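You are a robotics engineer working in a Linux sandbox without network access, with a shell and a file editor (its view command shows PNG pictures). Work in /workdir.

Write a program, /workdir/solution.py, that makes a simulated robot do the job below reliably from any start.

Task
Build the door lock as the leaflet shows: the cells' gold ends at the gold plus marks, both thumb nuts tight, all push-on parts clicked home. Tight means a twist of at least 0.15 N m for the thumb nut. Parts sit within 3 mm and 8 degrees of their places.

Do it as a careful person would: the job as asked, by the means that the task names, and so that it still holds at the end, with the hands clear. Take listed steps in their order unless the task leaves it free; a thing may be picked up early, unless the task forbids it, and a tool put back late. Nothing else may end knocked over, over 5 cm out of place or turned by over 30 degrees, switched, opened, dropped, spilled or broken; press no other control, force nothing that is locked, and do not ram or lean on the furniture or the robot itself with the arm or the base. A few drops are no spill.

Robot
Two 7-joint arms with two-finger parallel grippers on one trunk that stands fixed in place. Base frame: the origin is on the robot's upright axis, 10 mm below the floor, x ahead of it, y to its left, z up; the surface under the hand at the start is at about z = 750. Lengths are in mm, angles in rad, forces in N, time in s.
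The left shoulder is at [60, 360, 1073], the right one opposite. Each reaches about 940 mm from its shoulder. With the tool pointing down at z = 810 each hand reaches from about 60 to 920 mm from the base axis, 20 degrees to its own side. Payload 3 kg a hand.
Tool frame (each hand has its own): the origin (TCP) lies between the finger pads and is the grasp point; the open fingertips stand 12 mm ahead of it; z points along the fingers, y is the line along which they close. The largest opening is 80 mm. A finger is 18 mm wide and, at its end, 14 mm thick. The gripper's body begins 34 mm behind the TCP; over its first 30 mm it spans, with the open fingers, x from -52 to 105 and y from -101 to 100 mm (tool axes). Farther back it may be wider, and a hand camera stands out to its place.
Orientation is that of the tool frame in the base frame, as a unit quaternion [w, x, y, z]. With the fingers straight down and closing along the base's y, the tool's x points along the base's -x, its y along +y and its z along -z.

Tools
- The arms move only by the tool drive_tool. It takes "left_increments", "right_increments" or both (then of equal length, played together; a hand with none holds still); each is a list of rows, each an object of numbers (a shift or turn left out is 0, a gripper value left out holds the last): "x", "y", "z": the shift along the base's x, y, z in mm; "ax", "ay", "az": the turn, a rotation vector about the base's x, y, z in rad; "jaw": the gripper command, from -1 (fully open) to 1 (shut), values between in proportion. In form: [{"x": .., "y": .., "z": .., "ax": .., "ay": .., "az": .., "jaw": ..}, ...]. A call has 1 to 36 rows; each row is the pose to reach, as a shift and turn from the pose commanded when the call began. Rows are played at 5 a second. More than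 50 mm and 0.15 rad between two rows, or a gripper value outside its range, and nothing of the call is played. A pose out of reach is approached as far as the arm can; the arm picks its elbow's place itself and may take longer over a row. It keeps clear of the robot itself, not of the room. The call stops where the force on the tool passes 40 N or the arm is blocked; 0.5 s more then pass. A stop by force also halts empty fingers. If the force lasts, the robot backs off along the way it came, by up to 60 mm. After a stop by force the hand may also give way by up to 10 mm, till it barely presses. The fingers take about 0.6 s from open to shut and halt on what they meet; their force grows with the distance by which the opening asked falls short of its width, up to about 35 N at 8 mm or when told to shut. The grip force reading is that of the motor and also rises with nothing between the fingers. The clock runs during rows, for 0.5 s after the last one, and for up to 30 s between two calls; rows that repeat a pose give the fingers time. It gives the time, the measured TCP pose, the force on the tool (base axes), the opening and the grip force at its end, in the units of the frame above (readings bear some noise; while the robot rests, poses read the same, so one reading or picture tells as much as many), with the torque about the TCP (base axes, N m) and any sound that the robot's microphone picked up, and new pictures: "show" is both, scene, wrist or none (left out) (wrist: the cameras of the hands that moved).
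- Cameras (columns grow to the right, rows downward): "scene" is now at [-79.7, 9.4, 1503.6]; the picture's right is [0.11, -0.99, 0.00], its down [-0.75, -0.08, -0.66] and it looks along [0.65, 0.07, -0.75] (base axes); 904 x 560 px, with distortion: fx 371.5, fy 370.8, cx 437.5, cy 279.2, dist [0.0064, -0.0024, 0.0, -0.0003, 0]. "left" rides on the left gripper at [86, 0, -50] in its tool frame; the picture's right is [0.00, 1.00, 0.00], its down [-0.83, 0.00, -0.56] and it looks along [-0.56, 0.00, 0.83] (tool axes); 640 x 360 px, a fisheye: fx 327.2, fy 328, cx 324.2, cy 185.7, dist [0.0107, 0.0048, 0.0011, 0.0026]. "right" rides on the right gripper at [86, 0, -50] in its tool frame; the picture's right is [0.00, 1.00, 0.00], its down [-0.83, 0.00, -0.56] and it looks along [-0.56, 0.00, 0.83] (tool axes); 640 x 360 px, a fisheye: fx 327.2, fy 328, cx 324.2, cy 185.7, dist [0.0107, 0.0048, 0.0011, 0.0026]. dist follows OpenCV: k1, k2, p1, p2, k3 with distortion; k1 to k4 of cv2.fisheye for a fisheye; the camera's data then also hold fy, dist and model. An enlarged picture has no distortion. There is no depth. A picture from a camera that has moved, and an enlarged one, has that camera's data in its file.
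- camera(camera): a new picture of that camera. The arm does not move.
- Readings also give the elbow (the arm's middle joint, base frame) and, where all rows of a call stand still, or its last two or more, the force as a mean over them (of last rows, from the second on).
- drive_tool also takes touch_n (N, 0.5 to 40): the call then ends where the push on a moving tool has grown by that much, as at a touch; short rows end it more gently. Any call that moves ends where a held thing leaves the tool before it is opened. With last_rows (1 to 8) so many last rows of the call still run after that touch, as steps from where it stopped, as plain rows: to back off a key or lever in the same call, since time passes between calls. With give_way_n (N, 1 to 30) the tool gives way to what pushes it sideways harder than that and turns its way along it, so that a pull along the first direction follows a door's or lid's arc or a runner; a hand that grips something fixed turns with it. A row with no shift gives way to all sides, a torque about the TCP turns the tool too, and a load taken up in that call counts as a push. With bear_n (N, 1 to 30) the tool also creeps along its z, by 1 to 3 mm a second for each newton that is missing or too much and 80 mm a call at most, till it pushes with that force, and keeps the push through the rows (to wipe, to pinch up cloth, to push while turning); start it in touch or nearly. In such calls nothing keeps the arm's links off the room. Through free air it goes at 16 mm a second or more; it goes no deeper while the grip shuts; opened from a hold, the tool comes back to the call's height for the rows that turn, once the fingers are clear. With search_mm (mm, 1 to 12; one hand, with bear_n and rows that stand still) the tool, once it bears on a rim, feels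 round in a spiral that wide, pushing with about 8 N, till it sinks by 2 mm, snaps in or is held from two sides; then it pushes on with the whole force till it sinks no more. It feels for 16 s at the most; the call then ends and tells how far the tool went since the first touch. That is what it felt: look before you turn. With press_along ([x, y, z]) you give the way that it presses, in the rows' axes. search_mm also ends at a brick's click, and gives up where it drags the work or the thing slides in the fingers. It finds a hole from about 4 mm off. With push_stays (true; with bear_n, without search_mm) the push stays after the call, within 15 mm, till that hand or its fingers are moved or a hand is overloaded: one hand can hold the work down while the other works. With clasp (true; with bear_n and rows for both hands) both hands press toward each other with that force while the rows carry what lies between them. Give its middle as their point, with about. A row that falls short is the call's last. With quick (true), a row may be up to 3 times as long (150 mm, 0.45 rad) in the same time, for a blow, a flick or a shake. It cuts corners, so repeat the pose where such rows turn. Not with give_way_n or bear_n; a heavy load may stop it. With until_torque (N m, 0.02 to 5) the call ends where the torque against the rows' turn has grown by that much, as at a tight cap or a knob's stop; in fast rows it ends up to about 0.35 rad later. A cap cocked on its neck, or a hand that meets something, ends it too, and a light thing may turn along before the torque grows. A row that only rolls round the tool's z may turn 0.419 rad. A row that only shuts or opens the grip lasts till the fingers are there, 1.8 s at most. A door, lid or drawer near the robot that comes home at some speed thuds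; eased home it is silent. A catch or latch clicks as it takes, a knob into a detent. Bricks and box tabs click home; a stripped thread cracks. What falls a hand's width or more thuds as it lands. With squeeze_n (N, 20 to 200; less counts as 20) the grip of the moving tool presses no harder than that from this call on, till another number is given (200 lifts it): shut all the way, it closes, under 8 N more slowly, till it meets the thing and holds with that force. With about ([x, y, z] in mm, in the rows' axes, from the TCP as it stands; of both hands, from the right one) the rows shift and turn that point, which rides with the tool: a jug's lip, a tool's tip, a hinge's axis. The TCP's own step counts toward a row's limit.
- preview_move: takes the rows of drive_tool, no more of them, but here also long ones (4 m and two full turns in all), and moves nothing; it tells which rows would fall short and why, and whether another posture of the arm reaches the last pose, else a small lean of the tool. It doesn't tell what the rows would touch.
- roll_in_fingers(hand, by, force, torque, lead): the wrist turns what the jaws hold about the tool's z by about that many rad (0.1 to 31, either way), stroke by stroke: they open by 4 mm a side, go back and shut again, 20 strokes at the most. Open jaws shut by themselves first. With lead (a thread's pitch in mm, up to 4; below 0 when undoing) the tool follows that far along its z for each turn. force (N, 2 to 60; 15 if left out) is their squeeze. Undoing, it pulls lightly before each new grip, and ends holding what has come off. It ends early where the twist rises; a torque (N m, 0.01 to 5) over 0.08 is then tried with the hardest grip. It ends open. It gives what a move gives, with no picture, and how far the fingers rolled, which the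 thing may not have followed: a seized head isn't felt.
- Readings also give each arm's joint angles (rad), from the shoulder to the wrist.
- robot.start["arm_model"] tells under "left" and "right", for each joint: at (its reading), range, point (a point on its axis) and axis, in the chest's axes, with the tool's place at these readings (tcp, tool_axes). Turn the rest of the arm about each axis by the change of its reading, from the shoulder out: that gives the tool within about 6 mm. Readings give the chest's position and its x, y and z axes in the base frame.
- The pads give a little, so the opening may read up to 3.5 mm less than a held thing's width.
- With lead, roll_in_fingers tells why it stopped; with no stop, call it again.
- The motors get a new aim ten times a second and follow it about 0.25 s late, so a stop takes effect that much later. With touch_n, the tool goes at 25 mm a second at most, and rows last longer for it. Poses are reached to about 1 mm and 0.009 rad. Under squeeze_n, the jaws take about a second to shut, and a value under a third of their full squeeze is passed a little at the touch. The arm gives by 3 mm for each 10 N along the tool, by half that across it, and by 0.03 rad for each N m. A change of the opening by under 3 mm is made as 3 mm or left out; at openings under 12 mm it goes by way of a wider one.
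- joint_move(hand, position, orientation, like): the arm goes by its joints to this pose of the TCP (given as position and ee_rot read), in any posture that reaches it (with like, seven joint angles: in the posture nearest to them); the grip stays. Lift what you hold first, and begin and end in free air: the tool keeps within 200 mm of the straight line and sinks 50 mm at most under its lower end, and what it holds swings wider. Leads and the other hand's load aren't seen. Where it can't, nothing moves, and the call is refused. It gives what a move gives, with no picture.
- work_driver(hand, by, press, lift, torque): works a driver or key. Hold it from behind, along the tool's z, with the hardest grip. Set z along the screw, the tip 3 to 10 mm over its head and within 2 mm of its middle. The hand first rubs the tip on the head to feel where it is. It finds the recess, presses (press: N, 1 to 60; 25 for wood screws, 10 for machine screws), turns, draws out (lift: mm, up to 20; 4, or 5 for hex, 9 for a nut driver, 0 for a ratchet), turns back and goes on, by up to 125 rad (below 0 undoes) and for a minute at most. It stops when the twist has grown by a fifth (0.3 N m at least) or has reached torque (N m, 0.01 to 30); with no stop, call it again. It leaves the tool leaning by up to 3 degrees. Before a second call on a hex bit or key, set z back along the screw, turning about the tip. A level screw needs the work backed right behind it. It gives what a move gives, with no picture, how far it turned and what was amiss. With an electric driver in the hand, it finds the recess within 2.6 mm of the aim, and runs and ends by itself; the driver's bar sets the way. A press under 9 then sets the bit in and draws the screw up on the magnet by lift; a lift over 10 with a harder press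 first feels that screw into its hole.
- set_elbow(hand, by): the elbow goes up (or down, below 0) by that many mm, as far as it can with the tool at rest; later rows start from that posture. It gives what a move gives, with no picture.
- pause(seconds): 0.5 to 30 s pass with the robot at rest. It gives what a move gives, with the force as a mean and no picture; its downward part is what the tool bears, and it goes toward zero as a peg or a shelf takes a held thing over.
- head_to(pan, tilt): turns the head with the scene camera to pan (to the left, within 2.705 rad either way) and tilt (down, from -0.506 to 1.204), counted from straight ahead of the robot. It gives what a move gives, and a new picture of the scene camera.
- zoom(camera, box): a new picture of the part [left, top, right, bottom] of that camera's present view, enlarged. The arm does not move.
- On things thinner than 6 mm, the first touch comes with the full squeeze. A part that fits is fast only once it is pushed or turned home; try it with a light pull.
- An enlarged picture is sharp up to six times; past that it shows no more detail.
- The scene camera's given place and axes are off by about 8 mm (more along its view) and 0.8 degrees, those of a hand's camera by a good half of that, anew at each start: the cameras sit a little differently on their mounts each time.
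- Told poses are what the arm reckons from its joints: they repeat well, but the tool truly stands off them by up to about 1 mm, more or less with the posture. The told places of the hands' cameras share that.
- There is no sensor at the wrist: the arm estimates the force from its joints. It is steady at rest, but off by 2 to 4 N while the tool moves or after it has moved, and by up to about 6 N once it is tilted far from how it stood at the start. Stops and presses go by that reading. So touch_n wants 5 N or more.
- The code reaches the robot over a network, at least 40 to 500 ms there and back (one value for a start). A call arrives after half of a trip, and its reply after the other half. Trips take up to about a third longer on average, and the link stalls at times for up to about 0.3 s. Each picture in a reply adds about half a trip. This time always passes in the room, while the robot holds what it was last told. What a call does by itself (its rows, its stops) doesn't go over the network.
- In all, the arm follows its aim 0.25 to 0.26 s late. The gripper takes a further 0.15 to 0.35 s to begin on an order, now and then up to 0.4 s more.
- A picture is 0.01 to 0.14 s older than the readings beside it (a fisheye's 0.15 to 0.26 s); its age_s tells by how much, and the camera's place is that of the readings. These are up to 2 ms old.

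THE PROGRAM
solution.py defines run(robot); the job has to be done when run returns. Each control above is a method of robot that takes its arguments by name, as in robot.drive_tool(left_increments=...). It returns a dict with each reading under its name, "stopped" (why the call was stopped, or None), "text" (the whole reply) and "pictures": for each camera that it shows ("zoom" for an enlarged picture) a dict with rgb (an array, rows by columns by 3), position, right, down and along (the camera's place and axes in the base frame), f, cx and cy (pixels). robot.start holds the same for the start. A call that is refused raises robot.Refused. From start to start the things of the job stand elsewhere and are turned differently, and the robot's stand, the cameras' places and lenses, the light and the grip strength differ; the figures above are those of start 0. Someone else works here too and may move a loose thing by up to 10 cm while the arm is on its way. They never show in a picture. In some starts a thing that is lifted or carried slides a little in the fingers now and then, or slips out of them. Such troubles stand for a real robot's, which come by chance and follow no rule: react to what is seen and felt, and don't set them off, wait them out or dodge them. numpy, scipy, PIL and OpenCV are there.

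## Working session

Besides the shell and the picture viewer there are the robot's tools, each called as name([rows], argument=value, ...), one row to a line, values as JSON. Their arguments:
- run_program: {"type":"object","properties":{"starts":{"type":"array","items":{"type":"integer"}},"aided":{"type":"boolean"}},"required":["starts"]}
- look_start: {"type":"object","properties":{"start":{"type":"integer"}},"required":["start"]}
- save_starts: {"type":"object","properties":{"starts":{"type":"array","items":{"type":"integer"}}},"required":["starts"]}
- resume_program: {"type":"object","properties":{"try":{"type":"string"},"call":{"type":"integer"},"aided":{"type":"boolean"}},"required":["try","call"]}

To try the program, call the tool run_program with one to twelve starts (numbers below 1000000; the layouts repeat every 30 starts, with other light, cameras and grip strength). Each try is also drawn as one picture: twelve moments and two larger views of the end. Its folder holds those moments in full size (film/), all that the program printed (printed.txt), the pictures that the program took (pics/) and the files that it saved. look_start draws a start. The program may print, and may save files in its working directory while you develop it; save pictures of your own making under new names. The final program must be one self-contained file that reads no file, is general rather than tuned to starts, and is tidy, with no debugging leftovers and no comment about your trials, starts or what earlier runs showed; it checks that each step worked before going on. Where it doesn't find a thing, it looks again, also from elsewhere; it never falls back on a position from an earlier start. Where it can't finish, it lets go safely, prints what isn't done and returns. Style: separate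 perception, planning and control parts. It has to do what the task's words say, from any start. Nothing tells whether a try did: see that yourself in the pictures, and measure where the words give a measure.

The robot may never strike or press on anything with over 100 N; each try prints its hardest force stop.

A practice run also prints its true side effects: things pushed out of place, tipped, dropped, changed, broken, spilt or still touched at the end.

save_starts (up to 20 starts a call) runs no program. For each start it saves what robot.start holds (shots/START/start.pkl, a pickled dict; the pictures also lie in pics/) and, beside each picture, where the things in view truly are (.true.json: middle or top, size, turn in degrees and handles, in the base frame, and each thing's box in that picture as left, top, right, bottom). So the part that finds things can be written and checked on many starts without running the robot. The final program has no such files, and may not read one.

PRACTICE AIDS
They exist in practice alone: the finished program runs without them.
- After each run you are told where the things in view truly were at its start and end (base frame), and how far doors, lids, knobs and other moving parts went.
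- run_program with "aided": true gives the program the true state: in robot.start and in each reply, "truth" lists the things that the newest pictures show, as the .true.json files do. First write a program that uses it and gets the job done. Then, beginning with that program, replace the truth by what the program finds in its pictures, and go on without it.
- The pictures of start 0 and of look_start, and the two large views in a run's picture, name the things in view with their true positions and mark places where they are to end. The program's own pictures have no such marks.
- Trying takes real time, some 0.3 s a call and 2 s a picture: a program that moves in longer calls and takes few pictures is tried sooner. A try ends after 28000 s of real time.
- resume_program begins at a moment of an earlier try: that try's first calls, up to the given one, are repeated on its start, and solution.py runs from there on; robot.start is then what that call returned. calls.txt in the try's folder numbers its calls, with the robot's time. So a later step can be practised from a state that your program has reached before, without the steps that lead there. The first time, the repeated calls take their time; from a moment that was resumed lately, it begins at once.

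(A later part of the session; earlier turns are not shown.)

```bash
cd /workdir && cat src/c_parts.py src/d_view.py
```

```text
# The lock at its nominal size; all its parts share one scale, which is measured. A part's origin is
# under its middle. In the case, x points to the cells' end and y to the deadbolt's side.

FLOOR, RIM, COVER_TOP = 4.2, 13.5, 28.2
STUDS, PITCH = ((-90, -43), (6, 8)), 0.8
CELL_ROWS, CELL_MIDDLE, MARK_OFFSET = (36, 54, 72, 90), -22, 18


def case_shape():
    shape = Shape(2.0).box(-104.9, 104.7, -57.4, 57.1, 0.2, FLOOR, 1.2, "foot")
    walls = [(-104.9, 104.7, 54.7, 57.1), (-104.9, 104.7, -57.4, -55), (102.2, 104.7, -55, 55),
             (-104.9, -102.4, -55, 22.9), (-104.9, -102.4, 48.7, 55), (17.6, 23.5, -55, 55)]
    for wall in walls:
        shape.box(*wall, FLOOR, RIM, 0.4, "top")
    shape.mark(-102.4, 17.6, -55, 54.7, FLOOR)
    for k, x in enumerate(CELL_ROWS):
        plus, minus = CELL_MIDDLE + MARK_OFFSET * (-1) ** k, CELL_MIDDLE - MARK_OFFSET * (-1) ** k
        shape.mark(x - 6.5, x + 6.5, plus - 5.8, plus + 5.8, FLOOR).mark(x - 4.6, x + 4.6, minus - 1.25, minus + 1.25, FLOOR)
    ribs = [(-37.9, -18, -29.7, -27.8, 10.3), (-37.9, -18, -53.8, -51.8, 10.3), (-43.2, -41, -47.2, -33.9, 10.3),
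            (64.1, 67, 24.2, 41.8, 9.6), (93.2, 96.1, 24.2, 41.8, 9.6),
            (70.3, 89.9, 20.1, 23, 9.6), (70.3, 89.9, 43.1, 46, 9.6),
            (25.7, 101.5, 4.1, 7, 15), (25.7, 101.5, -51, -48.8, 15)]
    ribs += [(x - 1.2, x + 1.2, -39.9, -4.1, 10.9) for x in range(27, 100, 18)]
    ribs += [(x - 1.6, x + 1.6, y - 1.6, y + 1.6, 19.4) for x, y in product((26.4, 99.6), (-53.3, 53.3))]
    for *outline, top in ribs:
        shape.box(*outline, FLOOR, top, 0.4, "top sides seam")
    for x, y in ((-92, 36), (-58, 36), (-58, -2), (-21.5, -2), (-3.55, -20.5)):
        shape.rod(x, y, 2.5, FLOOR, 16.4, 1.2)
    for x in (-31, 7):
        shape.rod(x, 36, 4.2, FLOOR, 7.6).rod(x, 36, 2.5, 7.6, 14.6, 1.2)
    for x, y in STUDS:
        shape.rod(x, y, 4.9, FLOOR, 24.8).rod(x, y, 2.5, 24.8, 38.1, 1.2)
    for x, y, outer, inner in ((-64.1, -42.2, 8.5, 6.5), (41.9, 32.6, 12.8, 10.7)):
        shape.rod(x, y, outer, FLOOR, 8.6, 0.3, solid=False).circle(x, y, 8.6, inner, Z, -1, 0.3)
    return shape


WHOLE = "top sides foot"


def board_shape():
    shape = Shape(1.0).box(-25, 25, -14, 14, 0, 2, 0.3, "top foot").box(-7.5, 7.5, -7, 7, 2, 12.5, 0.6, WHOLE)
    shape.box(-22, -4, -13.1, -8.4, 2, 6.15, 0.4, WHOLE)
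    for side in (-1, 1):
        shape.circle(19 * side, 0, 2, 3.15, Z, -1, 0.2).circle(19 * side, 0, 0, 3.15, -Z)
        for x in 4.25 + 5 * np.arange(4):
            shape.mark(x - 1.07, x + 1.07, 10.5 * side - 1.8, 10.5 * side + 1.8, 2)
    return shape


def bolt_shape():
    shape = Shape(1.0).box(-40, 30, -11.5, 11.5, 0, 10.4, 0.4, WHOLE).box(-7.5, 7.5, -5.3, 5.3, 10.4, 19, 0.5)
    shape.line((-32.4, -11.5, 10.4), (-32.4, 11.5, 10.4))
    for x in (-17, 17):
        shape.circle(x, 0, 10.4, 3, Z, -1, 0.2).circle(x, 0, 0, 3, -Z)
    return shape


def gear_shape(count, root, root_width, hub):
    return Shape(0.8).gear(count, root, root + 2.87, root_width, 1.5, 5.9).rod(0, 0, hub, 5.9, 19, 0.8)


def lying(radius, middle=0.0):
    """Lays a rod along x, with its top end ahead."""
    return pose((-middle, 0, radius), turn(Y * np.pi / 2))


def motor_shape():
    shape = Shape(1.0).box(-12.6, -9.05, -9.9, 9.9, 0.5, 15.5, 1.2, WHOLE).box(-12, 8.4, -9.9, 9.9, 0, 16, 4.2, WHOLE)
    shape.rows += Shape(0.8).rod(0, 0, 3.85, 13, 27.55).placed(lying(7.8)).rows
    return shape.box(8, 27, -2.6, 2.6, 5.2, 10.4, show="")


def cover_shape(half_length, handle_x, handle_y, handle_top):
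    shape = Shape(1.5).box(-half_length, half_length, -57.5, 57.5, 0, 14.65, 0.4, WHOLE)
    return shape.box(handle_x - 18, handle_x + 18, handle_y - 6.5, handle_y + 6.5, 14.65, handle_top, 1.3, WHOLE)


def gear_cover_shape():
    shape = cover_shape(62.6, 5.85, -31.2, 25).mark(-8.3, 20, -35, -27.4, 25)
    for x, y, radius in ((-47.55, -43, 3.06), (48.5, 8, 3.06), (-15.45, -2, 6.17), (30.6, 36, 4.5)):
        shape.circle(x, y, 14.65, radius)
    return shape


def knurled_shape(radius, bottom, shoulder, top_radius, top):
    shape = Shape(0.8).rod(0, 0, radius, bottom, shoulder, 0, "sides foot").circle(0, 0, top, top_radius)
    return shape.rod(0, 0, top_radius - 1, bottom, top, show="")


def nut_shape():
    shape = knurled_shape(10.9, 3.4, 10.8, 10.32, 11.6).circle(0, 0, 11.6, 2.95)
    return shape.rod(0, 0, 7.2, 0, 3.4, 0, "sides foot").circle(0, 0, 0, 3.7, -Z)


def knob_shape():
    return knurled_shape(16.9, 1, 15, 15.7, 16.05).circle(0, 0, 0, 15.7, -Z).circle(0, 0, 0, 5.5, -Z)


def cell_shape():
    shape = Shape(1.0).rod(0, 0, 7.08, -24.45, 24.45, 0.8, WHOLE).circle(0, 0, -24.45, 4.8, -Z).band(9.6, 7.08)
    return shape.placed(lying(7.08))


SENSOR_RADIUS, SENSOR_LENGTH, SENSOR_CHAMFER = 6.0, 17.45, 1.15
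ROUND = 0.0


@dataclass(frozen=True, eq=False)
class Kind:
    name: str
    shape: Shape
    symmetry: float             # the turn after which it fits its seat again
    patches: dict               # places on its upper side, by their colour
    width: float                # between the fingers when they close along its y; 0 where they may not
    length: float               # the same along its x
    tips: float                 # height of the fingertips in the deepest of those grips
    rises: tuple = (0, 1.8, 3.6)    # by how much they may be higher
    holds: tuple = ((0, 0),)    # where those grips may be
    teeth: int = 0
    postures: tuple = (0,)      # the tilts at which it usually rests on the table

    @property
    def repeat(self):
        """The turn after which it looks the same again."""
        return FULL_TURN / self.teeth if self.teeth else self.symmetry


CASE = Kind("case", case_shape(), FULL_TURN,
            {"grey": grid((-80, -45, -10), (-15, 20), FLOOR), "black": grid(CELL_ROWS, (-28, -16), FLOOR)},
            width=9.8, length=9.8, tips=7, rises=(0, 3, 7, 10), holds=STUDS[1:])
BOARD = Kind("circuit board", board_shape(), FULL_TURN,
             {"green": grid((-22, -13, 13, 22), (6,), 2) + grid((13, 22), (-6,), 2),
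              "black": ring(4, 12.5), "white": grid((-18, -13), (-10.8,), 6.15)},
             width=14, length=15, tips=3.8, holds=((0, 0), (0, 2.5)))
BOLT = Kind("deadbolt", bolt_shape(), FULL_TURN,
            {"grey": grid((-26, 25), (-7, 0, 7), 10.4), "gold": grid((-36,), (-7, 0, 7), 10.4)},
            width=10.6, length=15, tips=12)
YELLOW_GEAR = Kind("yellow gear", gear_shape(16, 8.7, 2.9, 6.2).circle(0, 0, 19, 2.92, Z, -1), ROUND,
                   {"gold": ring(4.6, 19) + ring(7.5, 5.9)}, width=12.4, length=12.4, tips=8, teeth=16)
WHITE_GEAR = Kind("white gear", gear_shape(22, 12.9, 3.15, 6.7).circle(0, 0, 19, 2.92, Z, -1), ROUND,
                  {"white": ring(5, 19) + ring(10.5, 5.9)}, width=13.4, length=13.4, tips=8, teeth=22)
BLACK_GEAR = Kind("black gear", gear_shape(32, 19.4, 3.45, 6.7).rod(0, 0, 5.5, 19, 26, 0.3).rod(0, 0, 3.9, 26, 36.65, 1.2),
                  ROUND, {"black": ring(10, 5.9) + ring(17, 5.9)}, width=13.4, length=13.4, tips=8, teeth=32)
SENSOR = Kind("sensor", Shape(0.8).rod(0, 0, SENSOR_RADIUS, 0, SENSOR_LENGTH, 1.5, WHOLE), ROUND,
              {"red": ring(3, SENSOR_LENGTH) + ring(5.4, 5) + ring(5.4, 12)},
              width=12, length=12, tips=8.3, postures=(0, np.pi / 2))
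MOTOR = Kind("motor", motor_shape(), FULL_TURN,
             {"grey": grid((-5, 3), (-4, 4), 16), "red": grid((-11,), (-5, 0, 5), 15.3), "white": grid((19, 24), (0,), 11)},
             width=20, length=0, tips=7.2)
GEAR_COVER = Kind("gear cover", gear_cover_shape(), FULL_TURN,
                  {"black": grid((0, 25, 50), (-10, 20, 48), 14.65), "blue": grid((-3, 6, 15), (-31.2,), 25)},
                  width=13, length=36, tips=16.3, holds=((5.85, -31.2),))
NUT = Kind("thumb nut", nut_shape(), ROUND, {"grey": ring(7, 11.6)}, width=21.8, length=21.8, tips=3)
BUTTON = Kind("button", Shape(0.8).rod(0, 0, 10.47, 3.3, 12.55, 1.2, WHOLE).rod(0, 0, 4, 0, 3.3, 0.3, "sides foot"), ROUND,
              {"green": ring(7, 12.55)}, width=21, length=21, tips=5)
KNOB = Kind("knob", knob_shape(), ROUND, {"gold": ring(12, 16.05) + ring(4, 16.05)}, width=33.8, length=33.8, tips=5)
RELAY = Kind("relay", Shape(0.8).box(-12.25, 12.25, -9.2, 9.2, 0, 17.4, 1.0, WHOLE), HALF_TURN,
             {"blue": grid((-9, 0, 9), (-6, 6), 17.4)}, width=18.4, length=24.5, tips=9.4)
BUZZER = Kind("buzzer", Shape(0.8).rod(0, 0, 9.9, 0, 15.9, 1.2, WHOLE).circle(0, 0, 15.9, 6.46), ROUND,
              {"black": ring(8.2, 15.9), "gold": ring(3.5, 15.9)}, width=19.8, length=19.8, tips=8.4)
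CELL = Kind("cell", cell_shape(), FULL_TURN,
            {"green": grid((-19, -8, 3), (-1, 1), 14.2), "gold": grid((14, 20), (-1, 1), 14.2)},
            width=0, length=50, tips=8, holds=((0, 0), (0, -3.5), (0, 3.5)))
CELL_COVER = Kind("battery cover", cover_shape(41.85, 0, 0, 24), HALF_TURN,
                  {"black": grid((-30, 0, 30), (-45, -25, 25, 45), 14.65) + grid((-10, 0, 10), (0,), 24)},
                  width=13, length=36, tips=16.3)

LOOSE, TIGHT, SNAP, THREAD = "loose", "tight", "snap", "thread"


@dataclass(frozen=True, eq=False)
class Seat:
    kind: Kind
    place: tuple        # x, y, z and yaw in the case
    entry: float        # how far above its place the part first meets the lock
    fit: str = LOOSE
    short: float = 0    # by how much the fingers that hold it have to stay short of its place

    def pose_in(self, lock):
        return lock.pose @ flat_pose(*np.multiply(self.place[:3], lock.scale), *self.place[3:])


def leaflet_seats(plus_ends):
    """The seats in the leaflet's order. plus_ends tells for each cell's row whether its plus mark is toward +y or -y."""
    return [Seat(BOARD, (-12, 36, 7.8), 7, LOOSE, 2), Seat(BOLT, (-75, 36, FLOOR), 12.5),
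            Seat(YELLOW_GEAR, (-3.55, -20.5, FLOOR), 12.5, LOOSE, 2), Seat(WHITE_GEAR, (-21.5, -2, FLOOR), 12.5, LOOSE, 2),
            Seat(BLACK_GEAR, (-58, -2, FLOOR), 12.5, LOOSE, 2),
            Seat(SENSOR, (-64.1, -42.2, FLOOR), 5, SNAP, 2.5), Seat(MOTOR, (-28, -40.75, FLOOR), 6.5, SNAP, 3.5),
            Seat(GEAR_COVER, (-42.5, 0, 14.2), 16),
            *(Seat(NUT, (*stud, 29.9), 9, THREAD) for stud in STUDS),
            Seat(BUTTON, (-12, 36, 25.3), 4, SNAP), Seat(KNOB, (-58, -2, 30.3), 11, SNAP),
            Seat(RELAY, (80.1, 33, FLOOR), 5.5, SNAP, 2.5), Seat(BUZZER, (41.9, 32.6, FLOOR), 4.5, SNAP, 2.5),
            *(Seat(CELL, (x, CELL_MIDDLE, FLOOR, end * np.pi / 2), 11, TIGHT, 4) for x, end in zip(CELL_ROWS, plus_ends)),
            Seat(CELL_COVER, (63, 0, 14), 7, SNAP)]


FINGERTIP = 12.0        # how far the fingertips stand ahead of the TCP
PAD_HALF_WIDTH = 8.8


def fingers_shape(opening):
    """The fingers in the tool's frame, with those of their edges that the hand's camera sees well."""
    shape = Shape(0.7)
    for side in (-1, 1):
        def at(x, out, z):
            return x, side * (opening / 2 + out), z
        shape.box(-8.5, 8.5, *sorted(side * (opening / 2 + np.array([0, 13.9]))), -5, 9.5, show="")
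        shape.box(-10, 10, *sorted(side * (opening / 2 + np.array([8, 27]))), -40, -8, show="")
        for out in (9.3, 14.2):
            shape.line(at(8.8, out, -4), at(8.8, out, 8), X, X)
        shape.line(at(8.8, 2, 9.85), at(8.8, 11, 9.85), X, X).line(at(-8.8, 1.5, -5.3), at(-8.8, 6, -5.3), X, X)
    return shape


# =====================================================================================
# Perception
# =====================================================================================

@dataclass
class Camera:
    """How a camera truly sits on its mount, and how white looks to it."""
    mount_error: np.ndarray = field(default_factory=lambda: np.zeros(6))
    white: np.ndarray = field(default_factory=lambda: np.full(3, 230.0))


class View:
    """An enlarged picture, which has no distortion, its camera's pose, and the bodies known to block the sight."""

    def __init__(self, picture, camera, blockers=()):
        axes = np.array([picture["right"], picture["down"], picture["along"]], float).T
        self.told = pose(picture["position"], Rotation.from_matrix(axes).as_matrix())
        self.picture, self.camera, self.blockers = picture, camera, blockers
        self.pose = nudged(self.told, camera.mount_error)
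        self.rgb = picture["rgb"]
        self.f = picture["f"]
        self.centre = np.array([picture["cx"], picture["cy"]])
        self.size = np.array(self.rgb.shape[1::-1])

    @property
    def eye(self):
        return self.pose[:3, 3]

    @cached_property
    def smooth(self):
        return cv2.GaussianBlur(self.rgb.astype(np.float32), (0, 0), 1.0)

    def around(self, point, radius):
        """The part of the view within radius mm of the point."""
        middle, half = np.clip(self.project(point), 0, self.size), radius / self.pixel_size(point) + 8
        (left, top), (right, bottom) = np.clip([middle - half, middle + half], 0, self.size).astype(int)
        cx, cy = self.centre - (left, top)
        return View(dict(self.picture, rgb=self.rgb[top:bottom, left:right], cx=cx, cy=cy), self.camera, self.blockers)

    def behind(self, *bodies):
        return View(self.picture, self.camera, (*self.blockers, *bodies))

    def project(self, points, camera=None):
        local = apply(inverse(self.pose if camera is None else camera), points)
        return local[..., :2] / np.maximum(local[..., 2:], 1.0) * self.f + self.centre

    def on_level(self, pixels, height, up=Z):
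        """The points at that height along up which show at the pixels."""
        pixels = (np.asarray(pixels, float) - self.centre) / self.f
        rays = np.concatenate([pixels, np.ones_like(pixels[..., :1])], axis=-1) @ self.pose[:3, :3].T
        return self.eye + rays * (height - self.eye @ up) / (rays @ up)[..., None]

    def pixel_size(self, points):
        return apply(inverse(self.pose), points)[..., 2] / self.f

    def contains(self, pixels, margin=3):
        return np.all((pixels > margin) & (pixels < self.size - 1 - margin), axis=-1)

    def colours(self, pixels):
        grid = np.atleast_2d(pixels).astype(np.float32)
        grid = grid[None] if grid.ndim == 2 else grid
        found = cv2.remap(self.smooth, grid[..., 0], grid[..., 1], cv2.INTER_LINEAR, borderMode=cv2.BORDER_REPLICATE)
        return found.reshape(*np.shape(pixels)[:-1], 3)

    def shows(self, body, own):
        """Which of these points of the body are in sight."""
        points = body.to_world(own)
        seen = self.contains(self.project(points))
        for blocker, margin in [(blocker, 1.0) for blocker in self.blockers] + [(body, -0.25)]:
            seen[seen] = ~blocker.hides(points[seen], self.eye, margin)
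        return seen

    def edges_of(self, body, most=2000):
        """The body's edge points in sight: their rows in the shape, own places, pixels and normals in the picture."""
        own, tangent, seen = body.shape.outline(body.to_own(self.eye))
        seen[seen] = self.shows(body, own[seen])
        rows = np.flatnonzero(seen)
        rows = rows[np.linspace(0, len(rows) - 1, min(most, len(rows))).round().astype(int)]
        own, tangent = own[rows], tangent[rows]
        pixels = self.project(body.to_world(own))
        along = unit(self.project(body.to_world(own + 0.1 * tangent)) - pixels)
        return rows, own, pixels, along[:, ::-1] * (1, -1)


@dataclass
class Matches:
    """Edge points of a body, each with the nearby edge that a view shows."""
    view: View
    rows: np.ndarray
    own: np.ndarray
    normals: np.ndarray
    found: np.ndarray
    weights: np.ndarray
    pixel_size: np.ndarray

    def misses(self, body, camera=None):
        """How far, in mm, each edge point lies off its edge."""
        pixels = self.view.project(body.to_world(self.own), camera)
        return np.sum((pixels - self.found) * self.normals, axis=1) * self.pixel_size


def match_edges(view, body, reach):
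    """Searches across each edge of the body, by about reach mm, for a step in colour."""
    rows, own, pixels, normals = view.edges_of(body)
    pixel_size = view.pixel_size(body.to_world(own))
    if len(rows) == 0:
        return Matches(view, rows, own, normals, pixels, np.zeros(0), pixel_size)
    spread = np.maximum(reach / pixel_size, 1.2)[:, None]
    half = int(min(2 * np.median(spread), 60)) + 3
    steps = np.arange(-half - 1, half + 2)
    track = pixels[:, None] + steps[None, :, None] * normals[:, None]
    along = (normals[:, ::-1] * (1, -1))[:, None]
    profile = sum(view.colours(track + k * along) for k in (-1.5, 0, 1.5)) / 3
    step = np.linalg.norm(profile[:, 2:] - profile[:, :-2], axis=2) / 2
    strength = step / (step + 3.0)
    peak = (step[:, 1:-1] > step[:, :-2]) & (step[:, 1:-1] >= step[:, 2:])
    merit = peak * strength[:, 1:-1] ** 2 * np.exp(-0.5 * (steps[2:-2] / spread) ** 2)
    each, best = np.arange(len(rows)), merit.argmax(axis=1)
    before, top, after = (step[each, best + k] for k in range(3))
    shift = steps[best + 2] + np.clip(0.5 * (after - before) / (2 * top - before - after + 1e-6), -0.5, 0.5)
    found = pixels + shift[:, None] * normals
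    weights = strength[each, best + 1] ** 2 * (merit[each, best] > 0.01) * view.contains(found)
    return Matches(view, rows, own, normals, found, weights, pixel_size)


EDGE_NOISE = 0.35      # mm; well above a single point's noise, since neighbours err alike


def robust_step(misses_at, weights, reach, values, spreads, centre=0.0):
    """One damped Gauss-Newton step on values, which are known beforehand to lie within spreads of centre."""
    spreads = np.asarray(spreads, float)
    misses = misses_at(values)
    slopes = np.array([(misses_at(values + 1e-3 * spread * direction) - misses) / 1e-3
                       for spread, direction in zip(spreads, np.eye(len(values)))]).T
    change = np.zeros(len(values))
    for _ in range(4):
        left = misses + slopes @ change
        weight = weights / (1 + (left / (0.5 * reach)) ** 2) ** 2 / EDGE_NOISE ** 2
        normal = slopes.T @ (slopes * weight[:, None]) + np.eye(len(values))
        change = -np.linalg.solve(normal, slopes.T @ (weight * misses) + (values - centre) / spreads)
    return values + change * spreads


def support(matches, body, tolerance=0.3):
    """The share of the body's edges in sight that the pictures bear out."""
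    count = sum(len(m.rows) for m in matches)
    near = [np.abs(m.misses(body)) < np.maximum(tolerance, 1.2 * m.pixel_size) for m in matches]
    return sum(np.sum((m.weights > 0.1) & close) for m, close in zip(matches, near)) / max(count, 20)


def edge_profiles(matches, steps):
    """How clearly an edge runs along each edge point at each step, in mm, across it."""
    across, along = matches.normals[:, None], matches.normals[:, None, ::-1] * (1, -1)
    track = matches.found[:, None] + (steps / matches.pixel_size[:, None])[..., None] * across
    rise, stray = (np.sum((matches.view.colours(track + way) - matches.view.colours(track - way)) ** 2, axis=2) / 4
                   for way in (across, along))
    whole = rise + stray + 1e-6
    level = 2.0 + 0.5 * gaussian_filter1d(np.sqrt(whole), 3, axis=1)
    return (rise / whole) ** 3 * whole / (whole + level ** 2)


def best_basin(views, moved, change, spreads, scatter):
    """Climbs the edge profiles from many changes scattered round this one, and returns the best that it comes to."""
    body, matches = moved(change), []
    for view in views:
        rows, own, pixels, normals = view.edges_of(body, most=500 // len(views))
        if len(rows):
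            matches.append(Matches(view, rows, own, normals, pixels, np.ones(len(rows)), view.pixel_size(body.to_world(own))))
    if not matches:
        return change
    slopes = np.array([np.concatenate([m.misses(moved(change + 1e-3 * step)) for m in matches]) / 1e-3
                       for step in np.diag(spreads)]).T
    doubt = max(scatter * norm(slopes) / np.sqrt(len(slopes)), 1.2)
    steps = np.linspace(-3.5, 3.5, 81) * doubt
    pitch, apart = steps[1] - steps[0], steps[:, None] - steps
    profiles = np.vstack([edge_profiles(m, steps) for m in matches])
    trials = scatter * np.random.default_rng(0).normal(size=(300, len(spreads))) * np.linspace(0, 1.5, 300)[:, None]

    def read(table):
        return table[np.arange(len(table)), np.clip(np.round(trials @ slopes.T / pitch).astype(int) + 40, 0, 80)]

    for blur in np.geomspace(0.8 * doubt, max(0.25, 1.3 * pitch), 12):
        kernel = np.exp(-0.5 * (apart / blur) ** 2) * pitch / (2.5 * blur)
        strength = profiles @ kernel
        pull = profiles @ (kernel * apart) / (strength + 0.05)
        trust = 50 / (len(slopes) * blur ** 2)
        normal = 0.6 * trust * slopes.T @ slopes + np.eye(len(spreads))
        trials += np.linalg.solve(normal, (trust * read(pull) @ slopes - trials - change / spreads).T).T
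    merit = 150 * read(strength).mean(axis=1) - 0.5 * np.sum((trials + change / spreads) ** 2, axis=1)
    return change + trials[merit.argmax()] * spreads


def fit_body(views, body, spreads, frame=None):
    """Moves the body onto its edges in the views. Returns the body and its support.

    It may shift and turn by about spreads, along and about the axes of frame. A seventh spread frees its size.
    """
    frame = pose(body.position) if frame is None else frame
    in_frame = inverse(frame) @ body.pose

    def moved(change):
        return Body(body.shape, nudged(frame, change) @ in_frame, body.scale * (1 + sum(change[6:])))

    spreads, change = np.array(spreads, float), np.zeros(len(spreads))
    for scatter in (1.0, 0.4):
        change = best_basin(views, moved, change, spreads, scatter)
    for reach in (0.6, 0.4, 0.3, 0.3):
        matches = [match_edges(view, moved(change), reach) for view in views]
        change = robust_step(lambda c: np.concatenate([m.misses(moved(c)) for m in matches]),
                             np.concatenate([m.weights for m in matches]), reach, change, spreads)
    return moved(change), support(matches, moved(change))


class EdgeMap:
    """How clearly each place of a view lies on an edge of each direction, at a coarser pixel size."""
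    DIRECTIONS = 8

    def __init__(self, view, shrink, reach):
        self.view, self.shrink = view, max(shrink, 1.0)
        self.reach = int(reach / self.shrink) + 1
        image = cv2.GaussianBlur(view.rgb.astype(np.float32), (0, 0), max(0.5 * self.shrink, 0.8))
        image = cv2.resize(image, None, fx=1 / self.shrink, fy=1 / self.shrink, interpolation=cv2.INTER_LINEAR)
        across, down = (cv2.Scharr(image, cv2.CV_32F, *order) / 32 for order in ((1, 0), (0, 1)))
        whole = np.sqrt(np.sum(across ** 2 + down ** 2, axis=2)) + 1e-6
        level = 3.0 + 0.6 * cv2.GaussianBlur(whole, (0, 0), 2.5)
        layers = []
        for angle in np.arange(self.DIRECTIONS) * np.pi / self.DIRECTIONS:
            part = np.linalg.norm(across * np.cos(angle) + down * np.sin(angle), axis=2)
            layers.append(np.pad((part / whole) ** 8 * whole ** 2 / (whole ** 2 + level ** 2), (self.reach, self.reach + 2)))
        self.layers = np.array(layers, np.float32)

    def _cells(self, body, most):
        """The layer, column and row of each of the body's edge points in sight."""
        _, _, pixels, normals = self.view.edges_of(body, most)
        layers = np.round(np.arctan2(normals[:, 1], normals[:, 0]) / np.pi * self.DIRECTIONS) % self.DIRECTIONS
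        return np.c_[layers, np.round((pixels + 0.5) / self.shrink - 0.5)].astype(int)

    def discount(self, body):
        """Lets the edges that this body accounts for count for little."""
        layer, u, v = (self._cells(body, 9000) + (0, self.reach, self.reach)).T
        for turned, right, down in product((-1, 0, 1), repeat=3):
            cells = (layer + turned) % self.DIRECTIONS, v + down, u + right
            self.layers[cells] = np.minimum(self.layers[cells], 0.15)

    def scores(self, body):
        """How well the body's edges are borne out at each shift within the reach."""
        cells, side = self._cells(body, 160), 2 * self.reach + 1
        total = np.zeros((side, side), np.float32)
        for layer, u, v in cells:
            total += self.layers[layer, v:v + side, u:u + side]
        return total / max(len(cells), 20)

    def scan(self, body, up):
        """Slides the body, at right angles to up, as far as the reach. Returns the best score and the body there."""
        own, scores = self.view.edges_of(body)[1], self.scores(body)
        v, u = np.unravel_index(scores.argmax(), scores.shape)
        middle = body.to_world(own.mean(axis=0)) if len(own) else body.middle
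        pixel = self.view.project(middle) + (np.array([u, v]) - self.reach) * self.shrink
        return scores[v, u], body.at(shifted(body.pose, self.view.on_level(pixel, middle @ up, up) - middle))


def search_level(view, bodies, radius, grain=0.7, up=Z):
    """Tries each body, slid on its level by up to radius mm. Returns (score, body) pairs, the best first."""
    pixel_size = view.pixel_size(bodies[0].middle)
    edge_map = EdgeMap(view, grain / pixel_size, radius / pixel_size)
    return sorted((edge_map.scan(body, up) for body in bodies), key=lambda found: -found[0])
```

```bash
cd /workdir && cat src/p_job.py
```

```text
# =====================================================================================
# Job
# =====================================================================================

@dataclass
class Load:
    """A part in an arm's fingers."""
    arm: Arm
    part: Part
    hold: np.ndarray        # the part's pose in the tool's frame
    width: float

    @property
    def body(self):
        return self.part.body.at(self.arm.pose @ self.hold)

    def tool_for(self, goal):
        return goal @ inverse(self.hold)


class Job:
    ATTEMPTS = 9
    FIRM_PUSH, DRAGGING_PUSH = 33.0, 9.0
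    STROKE, TIGHT_TWIST = 4.2, 0.17
    HEAD_AIMS = ((0, 0.8), (0.15, 0.76), (-0.15, 0.84))

    def __init__(self, robot):
        self.rig, self.scene = Rig(robot), Scene()
        self.head = Head(self.rig)
        self.arms = {arm.reach: arm for arm in (Arm(self.rig, "left"), Arm(self.rig, "right"))}
        self.load = None
        self.snapped, self.doubted = set(), set()
        self.surveys = 0

    @property
    def planner(self):
        return Planner(self.scene, list(self.arms))

    def run(self):
        undone = ["the whole job"]
        if self.persist("finding the case", self.get_ready):
            undone = [seat.kind.name for seat in self.scene.seats]
            for seat in self.scene.seats:
                if not self.persist(f"fitting the {seat.kind.name}", partial(self.install, seat)):
                    break
                undone.pop(0)
        self.persist("clearing the hands", self.withdraw, looking=False)
        print("Not done: " + ", ".join(undone) if undone else "The door lock is built.")

    def persist(self, name, step, looking=True):
        """Tries a step until it works, with free hands and a new look at the table after each setback."""
        for attempt in range(self.ATTEMPTS):
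            try:
                if attempt and looking and self.scene.seats:
                    self.survey()
                step()
                return True
            except Setback as setback:
                print(f"Setback in {name}: {setback}")
        return False

    # Looking

    def survey(self):
        self.withdraw()
        view = self.head.look(*self.HEAD_AIMS[self.surveys % len(self.HEAD_AIMS)])
        self.surveys += 1
        self.scene.take_in(view)
        if not self.scene.lock:
            raise Setback("the case is not in sight")
        return view

    def get_ready(self):
        """Finds the case, learns from it the parts' size and how the cameras sit, and then finds the parts."""
        scene, overview = self.scene, self.survey()
        seen = scene.lock.body
        (first, views), (second, more_views) = (self.calibrate(arm, overview, seen) for arm in self.arms.values())
        if norm(first.position - second.position) > 5 or abs(first.scale - second.scale) > 0.015:
            raise Setback("the hands' cameras disagree about the case")
        case = Body(seen.shape, nudged(first.pose, offset(first.pose, second.pose) / 2), (first.scale + second.scale) / 2)
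        self.head.camera.mount_error = fit_head_mount(overview, seen, case)
        scene.level, scene.scale = case.position[2], case.scale
        scene.seats = leaflet_seats(plus_ends(views + more_views, case))
        scene.take_in(View(overview.picture, self.head.camera))
        scene.lock.body = case

    def calibrate(self, arm, overview, seen):
        """Calibrates a hand's camera on its fingers and the case. Returns the case and the views of it."""
        views = []
        for height in (220, 120):
            strain, tool = self.planner.viewpoint(arm.reach, seen.position, height)
            if strain < np.inf:
                self.travel(arm, tool, 80)
                views.append(arm.look(seen.corners, 5))
        on_case = [lock_on(view, seen, 40) for view in views]
        pads = [apply(arm.pose, list(product((-9, 9), (38 * side, 58 * side), (-6, 12)))) for side in (-1, 1)]
        on_fingers = [lock_on(View(arm.look(pad, 25).picture, arm.camera), arm.fingers, 14) for pad in pads]
        if not views or not all(on_case + on_fingers):
            raise Setback(f"the {arm.name} camera does not make out the case and the fingers")
        arm.camera.mount_error, case = fit_mount(on_fingers, arm.fingers, on_case, seen)
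        views = [View(view.picture, arm.camera, view.blockers) for view in views]
        arm.camera.white *= grey_of(views[-1], case) / grey_of(overview, seen)
        return case, views

    def look_at(self, arm, part, margin=10):
        others = [other.body for other in [self.scene.lock] + self.scene.loose if other is not part]
        near = [body for body in others if norm(body.middle - part.body.middle) < body.radius + part.body.radius + 40]
        return arm.look(part.body.corners, margin).behind(*near)

    def find_part(self, arm, part):
        """Makes sure that the part is about where it was seen, and notes where exactly. Returns the view."""
        view = self.look_at(arm, part, 35)
        seen = spot(view, part.kind, [part.body], 12)
        if seen.support < 0.45 or seen.merit < 1.0:
            raise Setback(f"the {part.kind.name} is not where it was")
        part.body = seen.body
        return view

    def landmarks(self, point):
        """The edge points of the lock by which a point of it is found."""
        lock = self.scene.lock.body
        edges = lock.to_world(lock.shape.edges[:, :3])
        return edges[np.linalg.norm((edges - point)[:, :2], axis=1) < 85]

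    def find_lock(self, arm, point, *blockers):
        """Notes where exactly the lock is, by its edges round the point."""
        if not self.scene.follow_lock(arm.look(self.landmarks(point)).behind(*blockers), point):
            raise Setback("the case is not where it was")

    def tell_ends(self, part):
        """Looks at the lying sensor from the side to tell its foot from its top."""
        axis = part.body.pose[:3, 2]
        headings = np.arctan2(axis[1], axis[0]) + np.array([-1.2, -1.6, -1.9, 1.2, 1.6, 1.9])
        (strain, tool), reach = min(((self.planner.viewpoint(reach, part.body.middle, 70, headings), reach)
                                     for reach in self.arms), key=lambda option: option[0][0])
        if strain < np.inf:
            self.travel(self.arms[reach], tool, 60)
            view = self.find_part(self.arms[reach], part)
            part.body = foot_first(view, part.body)

    def seek(self):
        """Looks for the stray part with a hand's camera, from several sides and in one place after another."""
        scene, size = self.scene, Hunt.RADIUS + self.scene.stray.body.radius
        for place in scene.hideouts():
            (reach, tools), views = self.planner.views_round(place, 40 + size), []
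            for tool in tools:
                self.travel(self.arms[reach], tool, 80)
                views.append(self.arms[reach].look(place + np.vstack([ring(size, -15, 12), ring(size, 25, 12)]), 0))
            if len(views) > 1:
                if len(self.landmarks(place)) > 600:
                    scene.follow_lock(views[-1], place)
                known = [part.body for part in [scene.lock] + scene.loose if part not in scene.doubles()]
                if part := Hunt(views, scene.stray, known, scene.level).near(place):
                    return scene.found(part)
        raise Setback(f"no {scene.stray.kind.name} is in sight")

    # Moving

    def travel(self, arm, tool, opening=None):
        """Takes the empty hand to a pose, by a way above all things, after the other one has made room."""
        for other in self.arms.values():
            if other is not arm:
                self.park(other)
        track = self.planner.route(arm.reach, arm.aim, tool, HOVER, 35)
        arm.glide(track[0], *track, tool, opening=opening, step=46)

    def park(self, arm):
        if norm(offset(arm.aim, arm.rest)) > 5:
            track = self.planner.route(arm.reach, arm.aim, arm.rest, HOVER + 20, 35)
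            arm.glide(track[0], *track, step=46)
            arm.settle()

    def withdraw(self):
        """Puts down what is held and takes both hands away."""
        load, scene = self.load, self.scene
        if load and load.part is not scene.lock:
            scene.stray = load.part
        if load and load.arm.grips:
            self.put_aside()
        elif load:
            load.part.body = load.body.at(shifted(load.body.pose, 20 * unit(load.part.body.middle - load.body.middle)))
        self.load = scene.held = None
        for arm in self.arms.values():
            if arm.grips:
                arm.open(arm.width + LEAVING_GAP)
            self.park(arm)

    def take(self, move):
        """Grips the move's part. Returns False if it lies so differently that the move has to be planned anew."""
        arm, part, grip = self.arms[move.reach], move.part, move.grip
        planned = part.body.pose
        self.travel(arm, shifted(planned @ grip.pose, Z * HOVER), grip.opening + 14)
        above = self.find_part(arm, part)
        turned = offset(planned, part.body.pose)[3:]
        if part.kind.teeth and part.body.is_upright:
            part.body = part.body.turned(turn(Z * (wrap(turned[2], part.kind.repeat) - turned[2])))
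        elif norm(turned) > 0.25 or not arm.reach.allows(part.body.pose @ grip.pose):
            return False
        tool = part.body.pose @ grip.pose
        arm.glide(shifted(tool, 32 * unit(Z - tool[2, 1] * tool[:3, 1])), opening=grip.opening, step=12)
        arm.glide(tool, step=5, touch_n=10)
        part.body, _ = fit_body([above, self.look_at(arm, part)], part.body, (2, 2, 2, 0.002, 0.002, 0.03))
        if norm(offset(arm.aim, part.body.pose @ grip.pose)[:3]) > 1.0:
            arm.glide(part.body.pose @ grip.pose, step=2, touch_n=10)
        width = arm.shut()
        hold = inverse(arm.pose) @ part.body.pose
        hold[1, 3] -= (hold @ grip.pose)[1, 3]
        if not -4 < width - grip.width < 1.5:
            arm.open(grip.opening)
            raise Setback(f"the fingers did not close on the {part.kind.name} as they should")
        self.load, self.scene.held = Load(arm, part, hold, width), part
        self.see_load()
        return True

    def see_load(self):
        """Notes how the load sits in the fingers: as before, slid down, or else. Returns the support for that."""
        load, before = self.load, self.load.body
        if not load.arm.grips:
            raise Setback(f"the {load.part.kind.name} slipped out of the fingers")
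        view, pads = load.arm.look(before.corners, 15), load.arm.pose @ pose(Z * 7)
        fits = [fit_body([view], before, spreads, pads) for spreads in
                ((0.6, 0.4, 0.2, 0.01, 0.015, 0.02), (0.6, 0.4, 3, 0.01, 0.03, 0.02), (3, 0.4, 3, 0.02, 0.12, 0.05))]
        body, share = fits[np.argmax([share - 0.04 * k for k, (_, share) in enumerate(fits)])]
        load.hold = inverse(load.arm.pose) @ body.pose
        return share

    def carry(self, tool):
        """Carries the load, low over the table, to that pose of the tool or as far above it as need be."""
        arm, body = self.load.arm, self.load.part.body.at(self.load.hold)
        track = self.planner.route(arm.reach, arm.aim, tool, 10 + 0.2 * body.radius, 16, [body.lattice()])
        arm.glide(track[0], *track, step=21)

    def release(self):
        arm, self.load, self.scene.held = self.load.arm, None, None
        arm.open(arm.width + LEAVING_GAP + 1)
        arm.rise(HOVER)

    def set_down(self, tool):
        """Sets the load on the table, with the tool about at that pose."""
        arm, part = self.load.arm, self.load.part
        self.carry(shifted(tool, Z * 20))
        arm.lower(arm.aim[2, 3] - tool[2, 3] + 3)
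        self.see_load()
        body = self.load.body
        part.body = (body.levelled() if tilt_of(body.pose) < 0.4 else body).resting_on(self.scene.level)
        self.release()

    def put_aside(self):
        load = self.load
        tool = self.planner.aside(load.arm.reach, load.part, load.body, Grip(inverse(load.hold), load.width, gap=14))
        if tool is None:
            raise Setback(f"there is no place for the {load.part.kind.name}")
        self.set_down(tool)

    def drag(self, move):
        """Draws the part over the table under the shut fingertips."""
        arm, part = self.arms[move.reach], move.part
        way = move.goal[:3, 3] - part.body.position
        tool = part.body.pose @ move.grip.pose
        self.travel(arm, shifted(tool, Z * HOVER + way / 2), 40)
        before = part.body.middle
        self.find_part(arm, part)
        arm.shut()
        tool = shifted(tool, part.body.middle - before)
        arm.glide(shifted(tool, Z * 15), shifted(tool, Z * 4), step=12)
        arm.lower(12)
        arm.follow([shifted(arm.aim, way * share - Z * self.DRAGGING_PUSH / arm.STIFFNESS) for share in np.linspace(0, 1, 16)])
        arm.rise(HOVER)
        part.body = part.body.at(shifted(part.body.pose, way))

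    def carry_out(self, move):
        if not move.grip.width:
            self.drag(move)
        elif self.take(move):
            self.insert(move) if move.seat else self.set_down(move.goal @ move.grip.pose)

    # Building

    def install(self, seat):
        scene = self.scene
        if seat not in scene.filled and not scene.parts_for(seat):
            scene.stray = Part(seat.kind, Body(seat.kind.shape, seat.pose_in(scene.lock.body), scene.scale))
        if not scene.stray and (move := self.planner.lock_move()):
            self.carry_out(move)
        for count in range(8):
            if scene.stray and not (count and scene.stray.body.is_upright):
                self.seek()
                scene.adopt(seat)
            if seat in scene.filled:
                return self.secure(seat)
            parts = scene.parts_for(seat)
            if seat.kind is SENSOR and abs(parts[0].body.pose[2, 2]) < 0.3:
                self.tell_ends(parts[0])
            move = cheapest((self.planner.next_move(part, seat) for part in parts), among=1)
            if move is None:
                break
            self.carry_out(move)
        raise Setback(f"no way was found to bring the {seat.kind.name} to its seat")

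    def sighting_pose(self, tool, point):
        """A pose near this one from which the load does not hide the lock round the point."""
        def in_sight(trial):
            return np.sum(self.load.arm.sees(self.landmarks(point), trial, [self.load.body.at(trial @ self.load.hold)]))

        trials = [tool @ pose(Y * shift) for shift in (0, 30, -30, 60, -60, 90, -90)]
        return max([tool, *filter(self.load.arm.reach.allows, trials)], key=lambda trial: min(in_sight(trial), 900))

    def insert(self, move):
        """Sets the load into its seat, pressing it in where it resists."""
        arm, seat, load, scene = self.load.arm, move.seat, self.load, self.scene
        turned = flat_pose(0, 0, 0, offset(seat.pose_in(scene.lock.body), move.goal)[5])
        entry, snaps = seat.entry * scene.scale, self.rig.snaps
        for _ in range(3):
            self.carry(self.sighting_pose(shifted(load.tool_for(move.goal), Z * (entry + 12)), move.goal[:3, 3]))
            if self.see_load() < 0.6 or tilt_of(load.hold @ move.grip.pose) > 0.15 or abs(arm.width - load.width) > 1.5:
                raise Setback(f"the {seat.kind.name} slid in the fingers")
            self.find_lock(arm, move.goal[:3, 3], load.body)
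            home = load.tool_for(seat.pose_in(scene.lock.body) @ turned)
            above = shifted(home, Z * (arm.aim[2, 3] - home[2, 3]))
            arm.glide(above, above, shifted(home, Z * (entry + 3)), step=10)
            if self.sink(arm, seat, home, snaps):
                break
            arm.rise(entry + 5, step=8)
        else:
            raise Setback(f"the {seat.kind.name} does not go into its seat")
        if self.rig.snaps > snaps:
            self.snapped.add(seat)
        scene.fill(seat, load.part, offset(scene.lock.body.pose, seat.pose_in(scene.lock.body) @ turned)[5])
        self.release()

    def sink(self, arm, seat, home, snaps):
        """Lowers the load toward its home. Returns whether it went in far enough to be let go."""
        def height():
            return arm.pose[2, 3] - home[2, 3]

        arm.lower(height() + 3)
        if seat.fit == SNAP and not seat.short:
            if height() < 5:
                arm.press(self.FIRM_PUSH)
            return self.rig.snaps > snaps or height() < 2
        enough = {LOOSE: 2.5, SNAP: seat.short + 0.7, TIGHT: seat.short + 2.5, THREAD: 7 * self.scene.scale}[seat.fit]
        for force in (9, 16):
            if height() > enough:
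                arm.press(force)
                arm.lower(height() + 3)
        return height() <= enough

    def secure(self, seat):
        """Fastens and checks a seated part. One that fails twice is to be taken out and fitted anew."""
        try:
            if seat.fit == THREAD:
                self.tighten(seat)
            elif seat.fit != LOOSE and seat not in self.snapped:
                self.push_home(seat)
            self.inspect(seat)
        except Setback:
            if seat in self.doubted and seat not in self.snapped:
                self.scene.empty(seat)
            self.doubted ^= {seat}
            raise

    def visit(self, seat, opening):
        """Brings a hand above the seat, if none is there, and finds the lock. Returns the arm."""
        top = self.scene.seated(seat).to_world(Z * seat.kind.shape.corners[:, 2].max())
        arm = min(self.arms.values(), key=lambda arm: norm(arm.aim[:3, 3] - top))
        if norm(arm.aim[:3, 3] - top) > 2 * HOVER:
            reach, tool = self.planner.pose_over(top)
            arm = self.arms[reach]
            self.travel(arm, shifted(tool, Z * HOVER), opening)
        self.find_lock(arm, top)
        return arm

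    def push_home(self, seat):
        """Pushes a seated part down with the shut fingers, and feels whether it is level with its seat."""
        arm, snaps = self.visit(seat, 40), self.rig.snaps
        top = self.scene.seated(seat).to_world(Z * seat.kind.shape.corners[:, 2].max())
        home = tool_pose(top + Z * FINGERTIP, heading_of(arm.aim))
        arm.shut()
        arm.glide(shifted(home, Z * (seat.entry + 3)), step=12)
        arm.lower(seat.entry + 6)
        arm.press(self.FIRM_PUSH)
        height = arm.pose[2, 3] - home[2, 3]
        arm.rise(15, step=10)
        arm.glide(shifted(home, Z * 45), opening=40, step=15)
        if self.rig.snaps > snaps:
            self.snapped.add(seat)
        elif seat.fit == SNAP:
            raise Setback(f"the {seat.kind.name} did not click")
        elif height > 1.8:
            raise Setback(f"the {seat.kind.name} stands {height:.1f} mm too high")

    def inspect(self, seat):
        arm = self.visit(seat, 40)
        expected = self.scene.seated(seat)
        view = arm.look(expected.corners, 15).behind(*self.scene.neighbours(seat))
        body, share = fit_body([view], expected, (0.5, 0.5, 0.3, 0.01, 0.01, 0.02))
        if share < 0.55 or colour_match(view, seat.kind, body) < 0.4 or norm(body.position - expected.position) > 2.5:
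            raise Setback(f"the {seat.kind.name} does not show in its seat")

    def tighten(self, seat):
        """Runs the nut down, stroke by stroke, till it is seen to sink no more; then has the wrist prove the twist."""
        arm, scale = self.visit(seat, 40), self.scene.scale
        home, levels = self.scene.seated(seat), []
        nut = home.at(shifted(home.pose, Z * 3))
        opening, grip = NUT.width * scale + 12, Z * (NUT.tips * scale + FINGERTIP)
        arm.roll(-self.STROKE / 2 - arm.reach.coordinates(arm.aim)[3])
        arm.glide(arm.reach.twisted(nut.position + grip, -self.STROKE / 2), opening=opening, step=10)
        while True:
            before = arm.look(nut.corners, 25)
            arm.roll(self.STROKE)
            nut, share = fit_body([before, arm.look(nut.corners, 25)], nut, (1.5, 1.5, 1 if levels else 3, 0.005, 0.005, 0.001))
            if share < 0.55:
                raise Setback("the thumb nut does not show on its stud")
            levels.append(nut.position[2] - home.position[2])
            arm.glide(arm.reach.twisted(nut.position + grip, self.STROKE / 2))
            if len(levels) > 2 and levels[-3] - levels[-1] < 0.3 or len(levels) > 20:
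                break
            arm.shut()
            arm.roll(-self.STROKE, -PITCH * self.STROKE / FULL_TURN * (levels[-1] > 0.8))
            arm.open(opening)
        tight = levels[-1] < 1.8 and arm.twist(self.TIGHT_TWIST)
        arm.rise(HOVER)
        if not tight:
            raise Setback("the thumb nut is not tight")


def run(robot):
    Job(robot).run()
```

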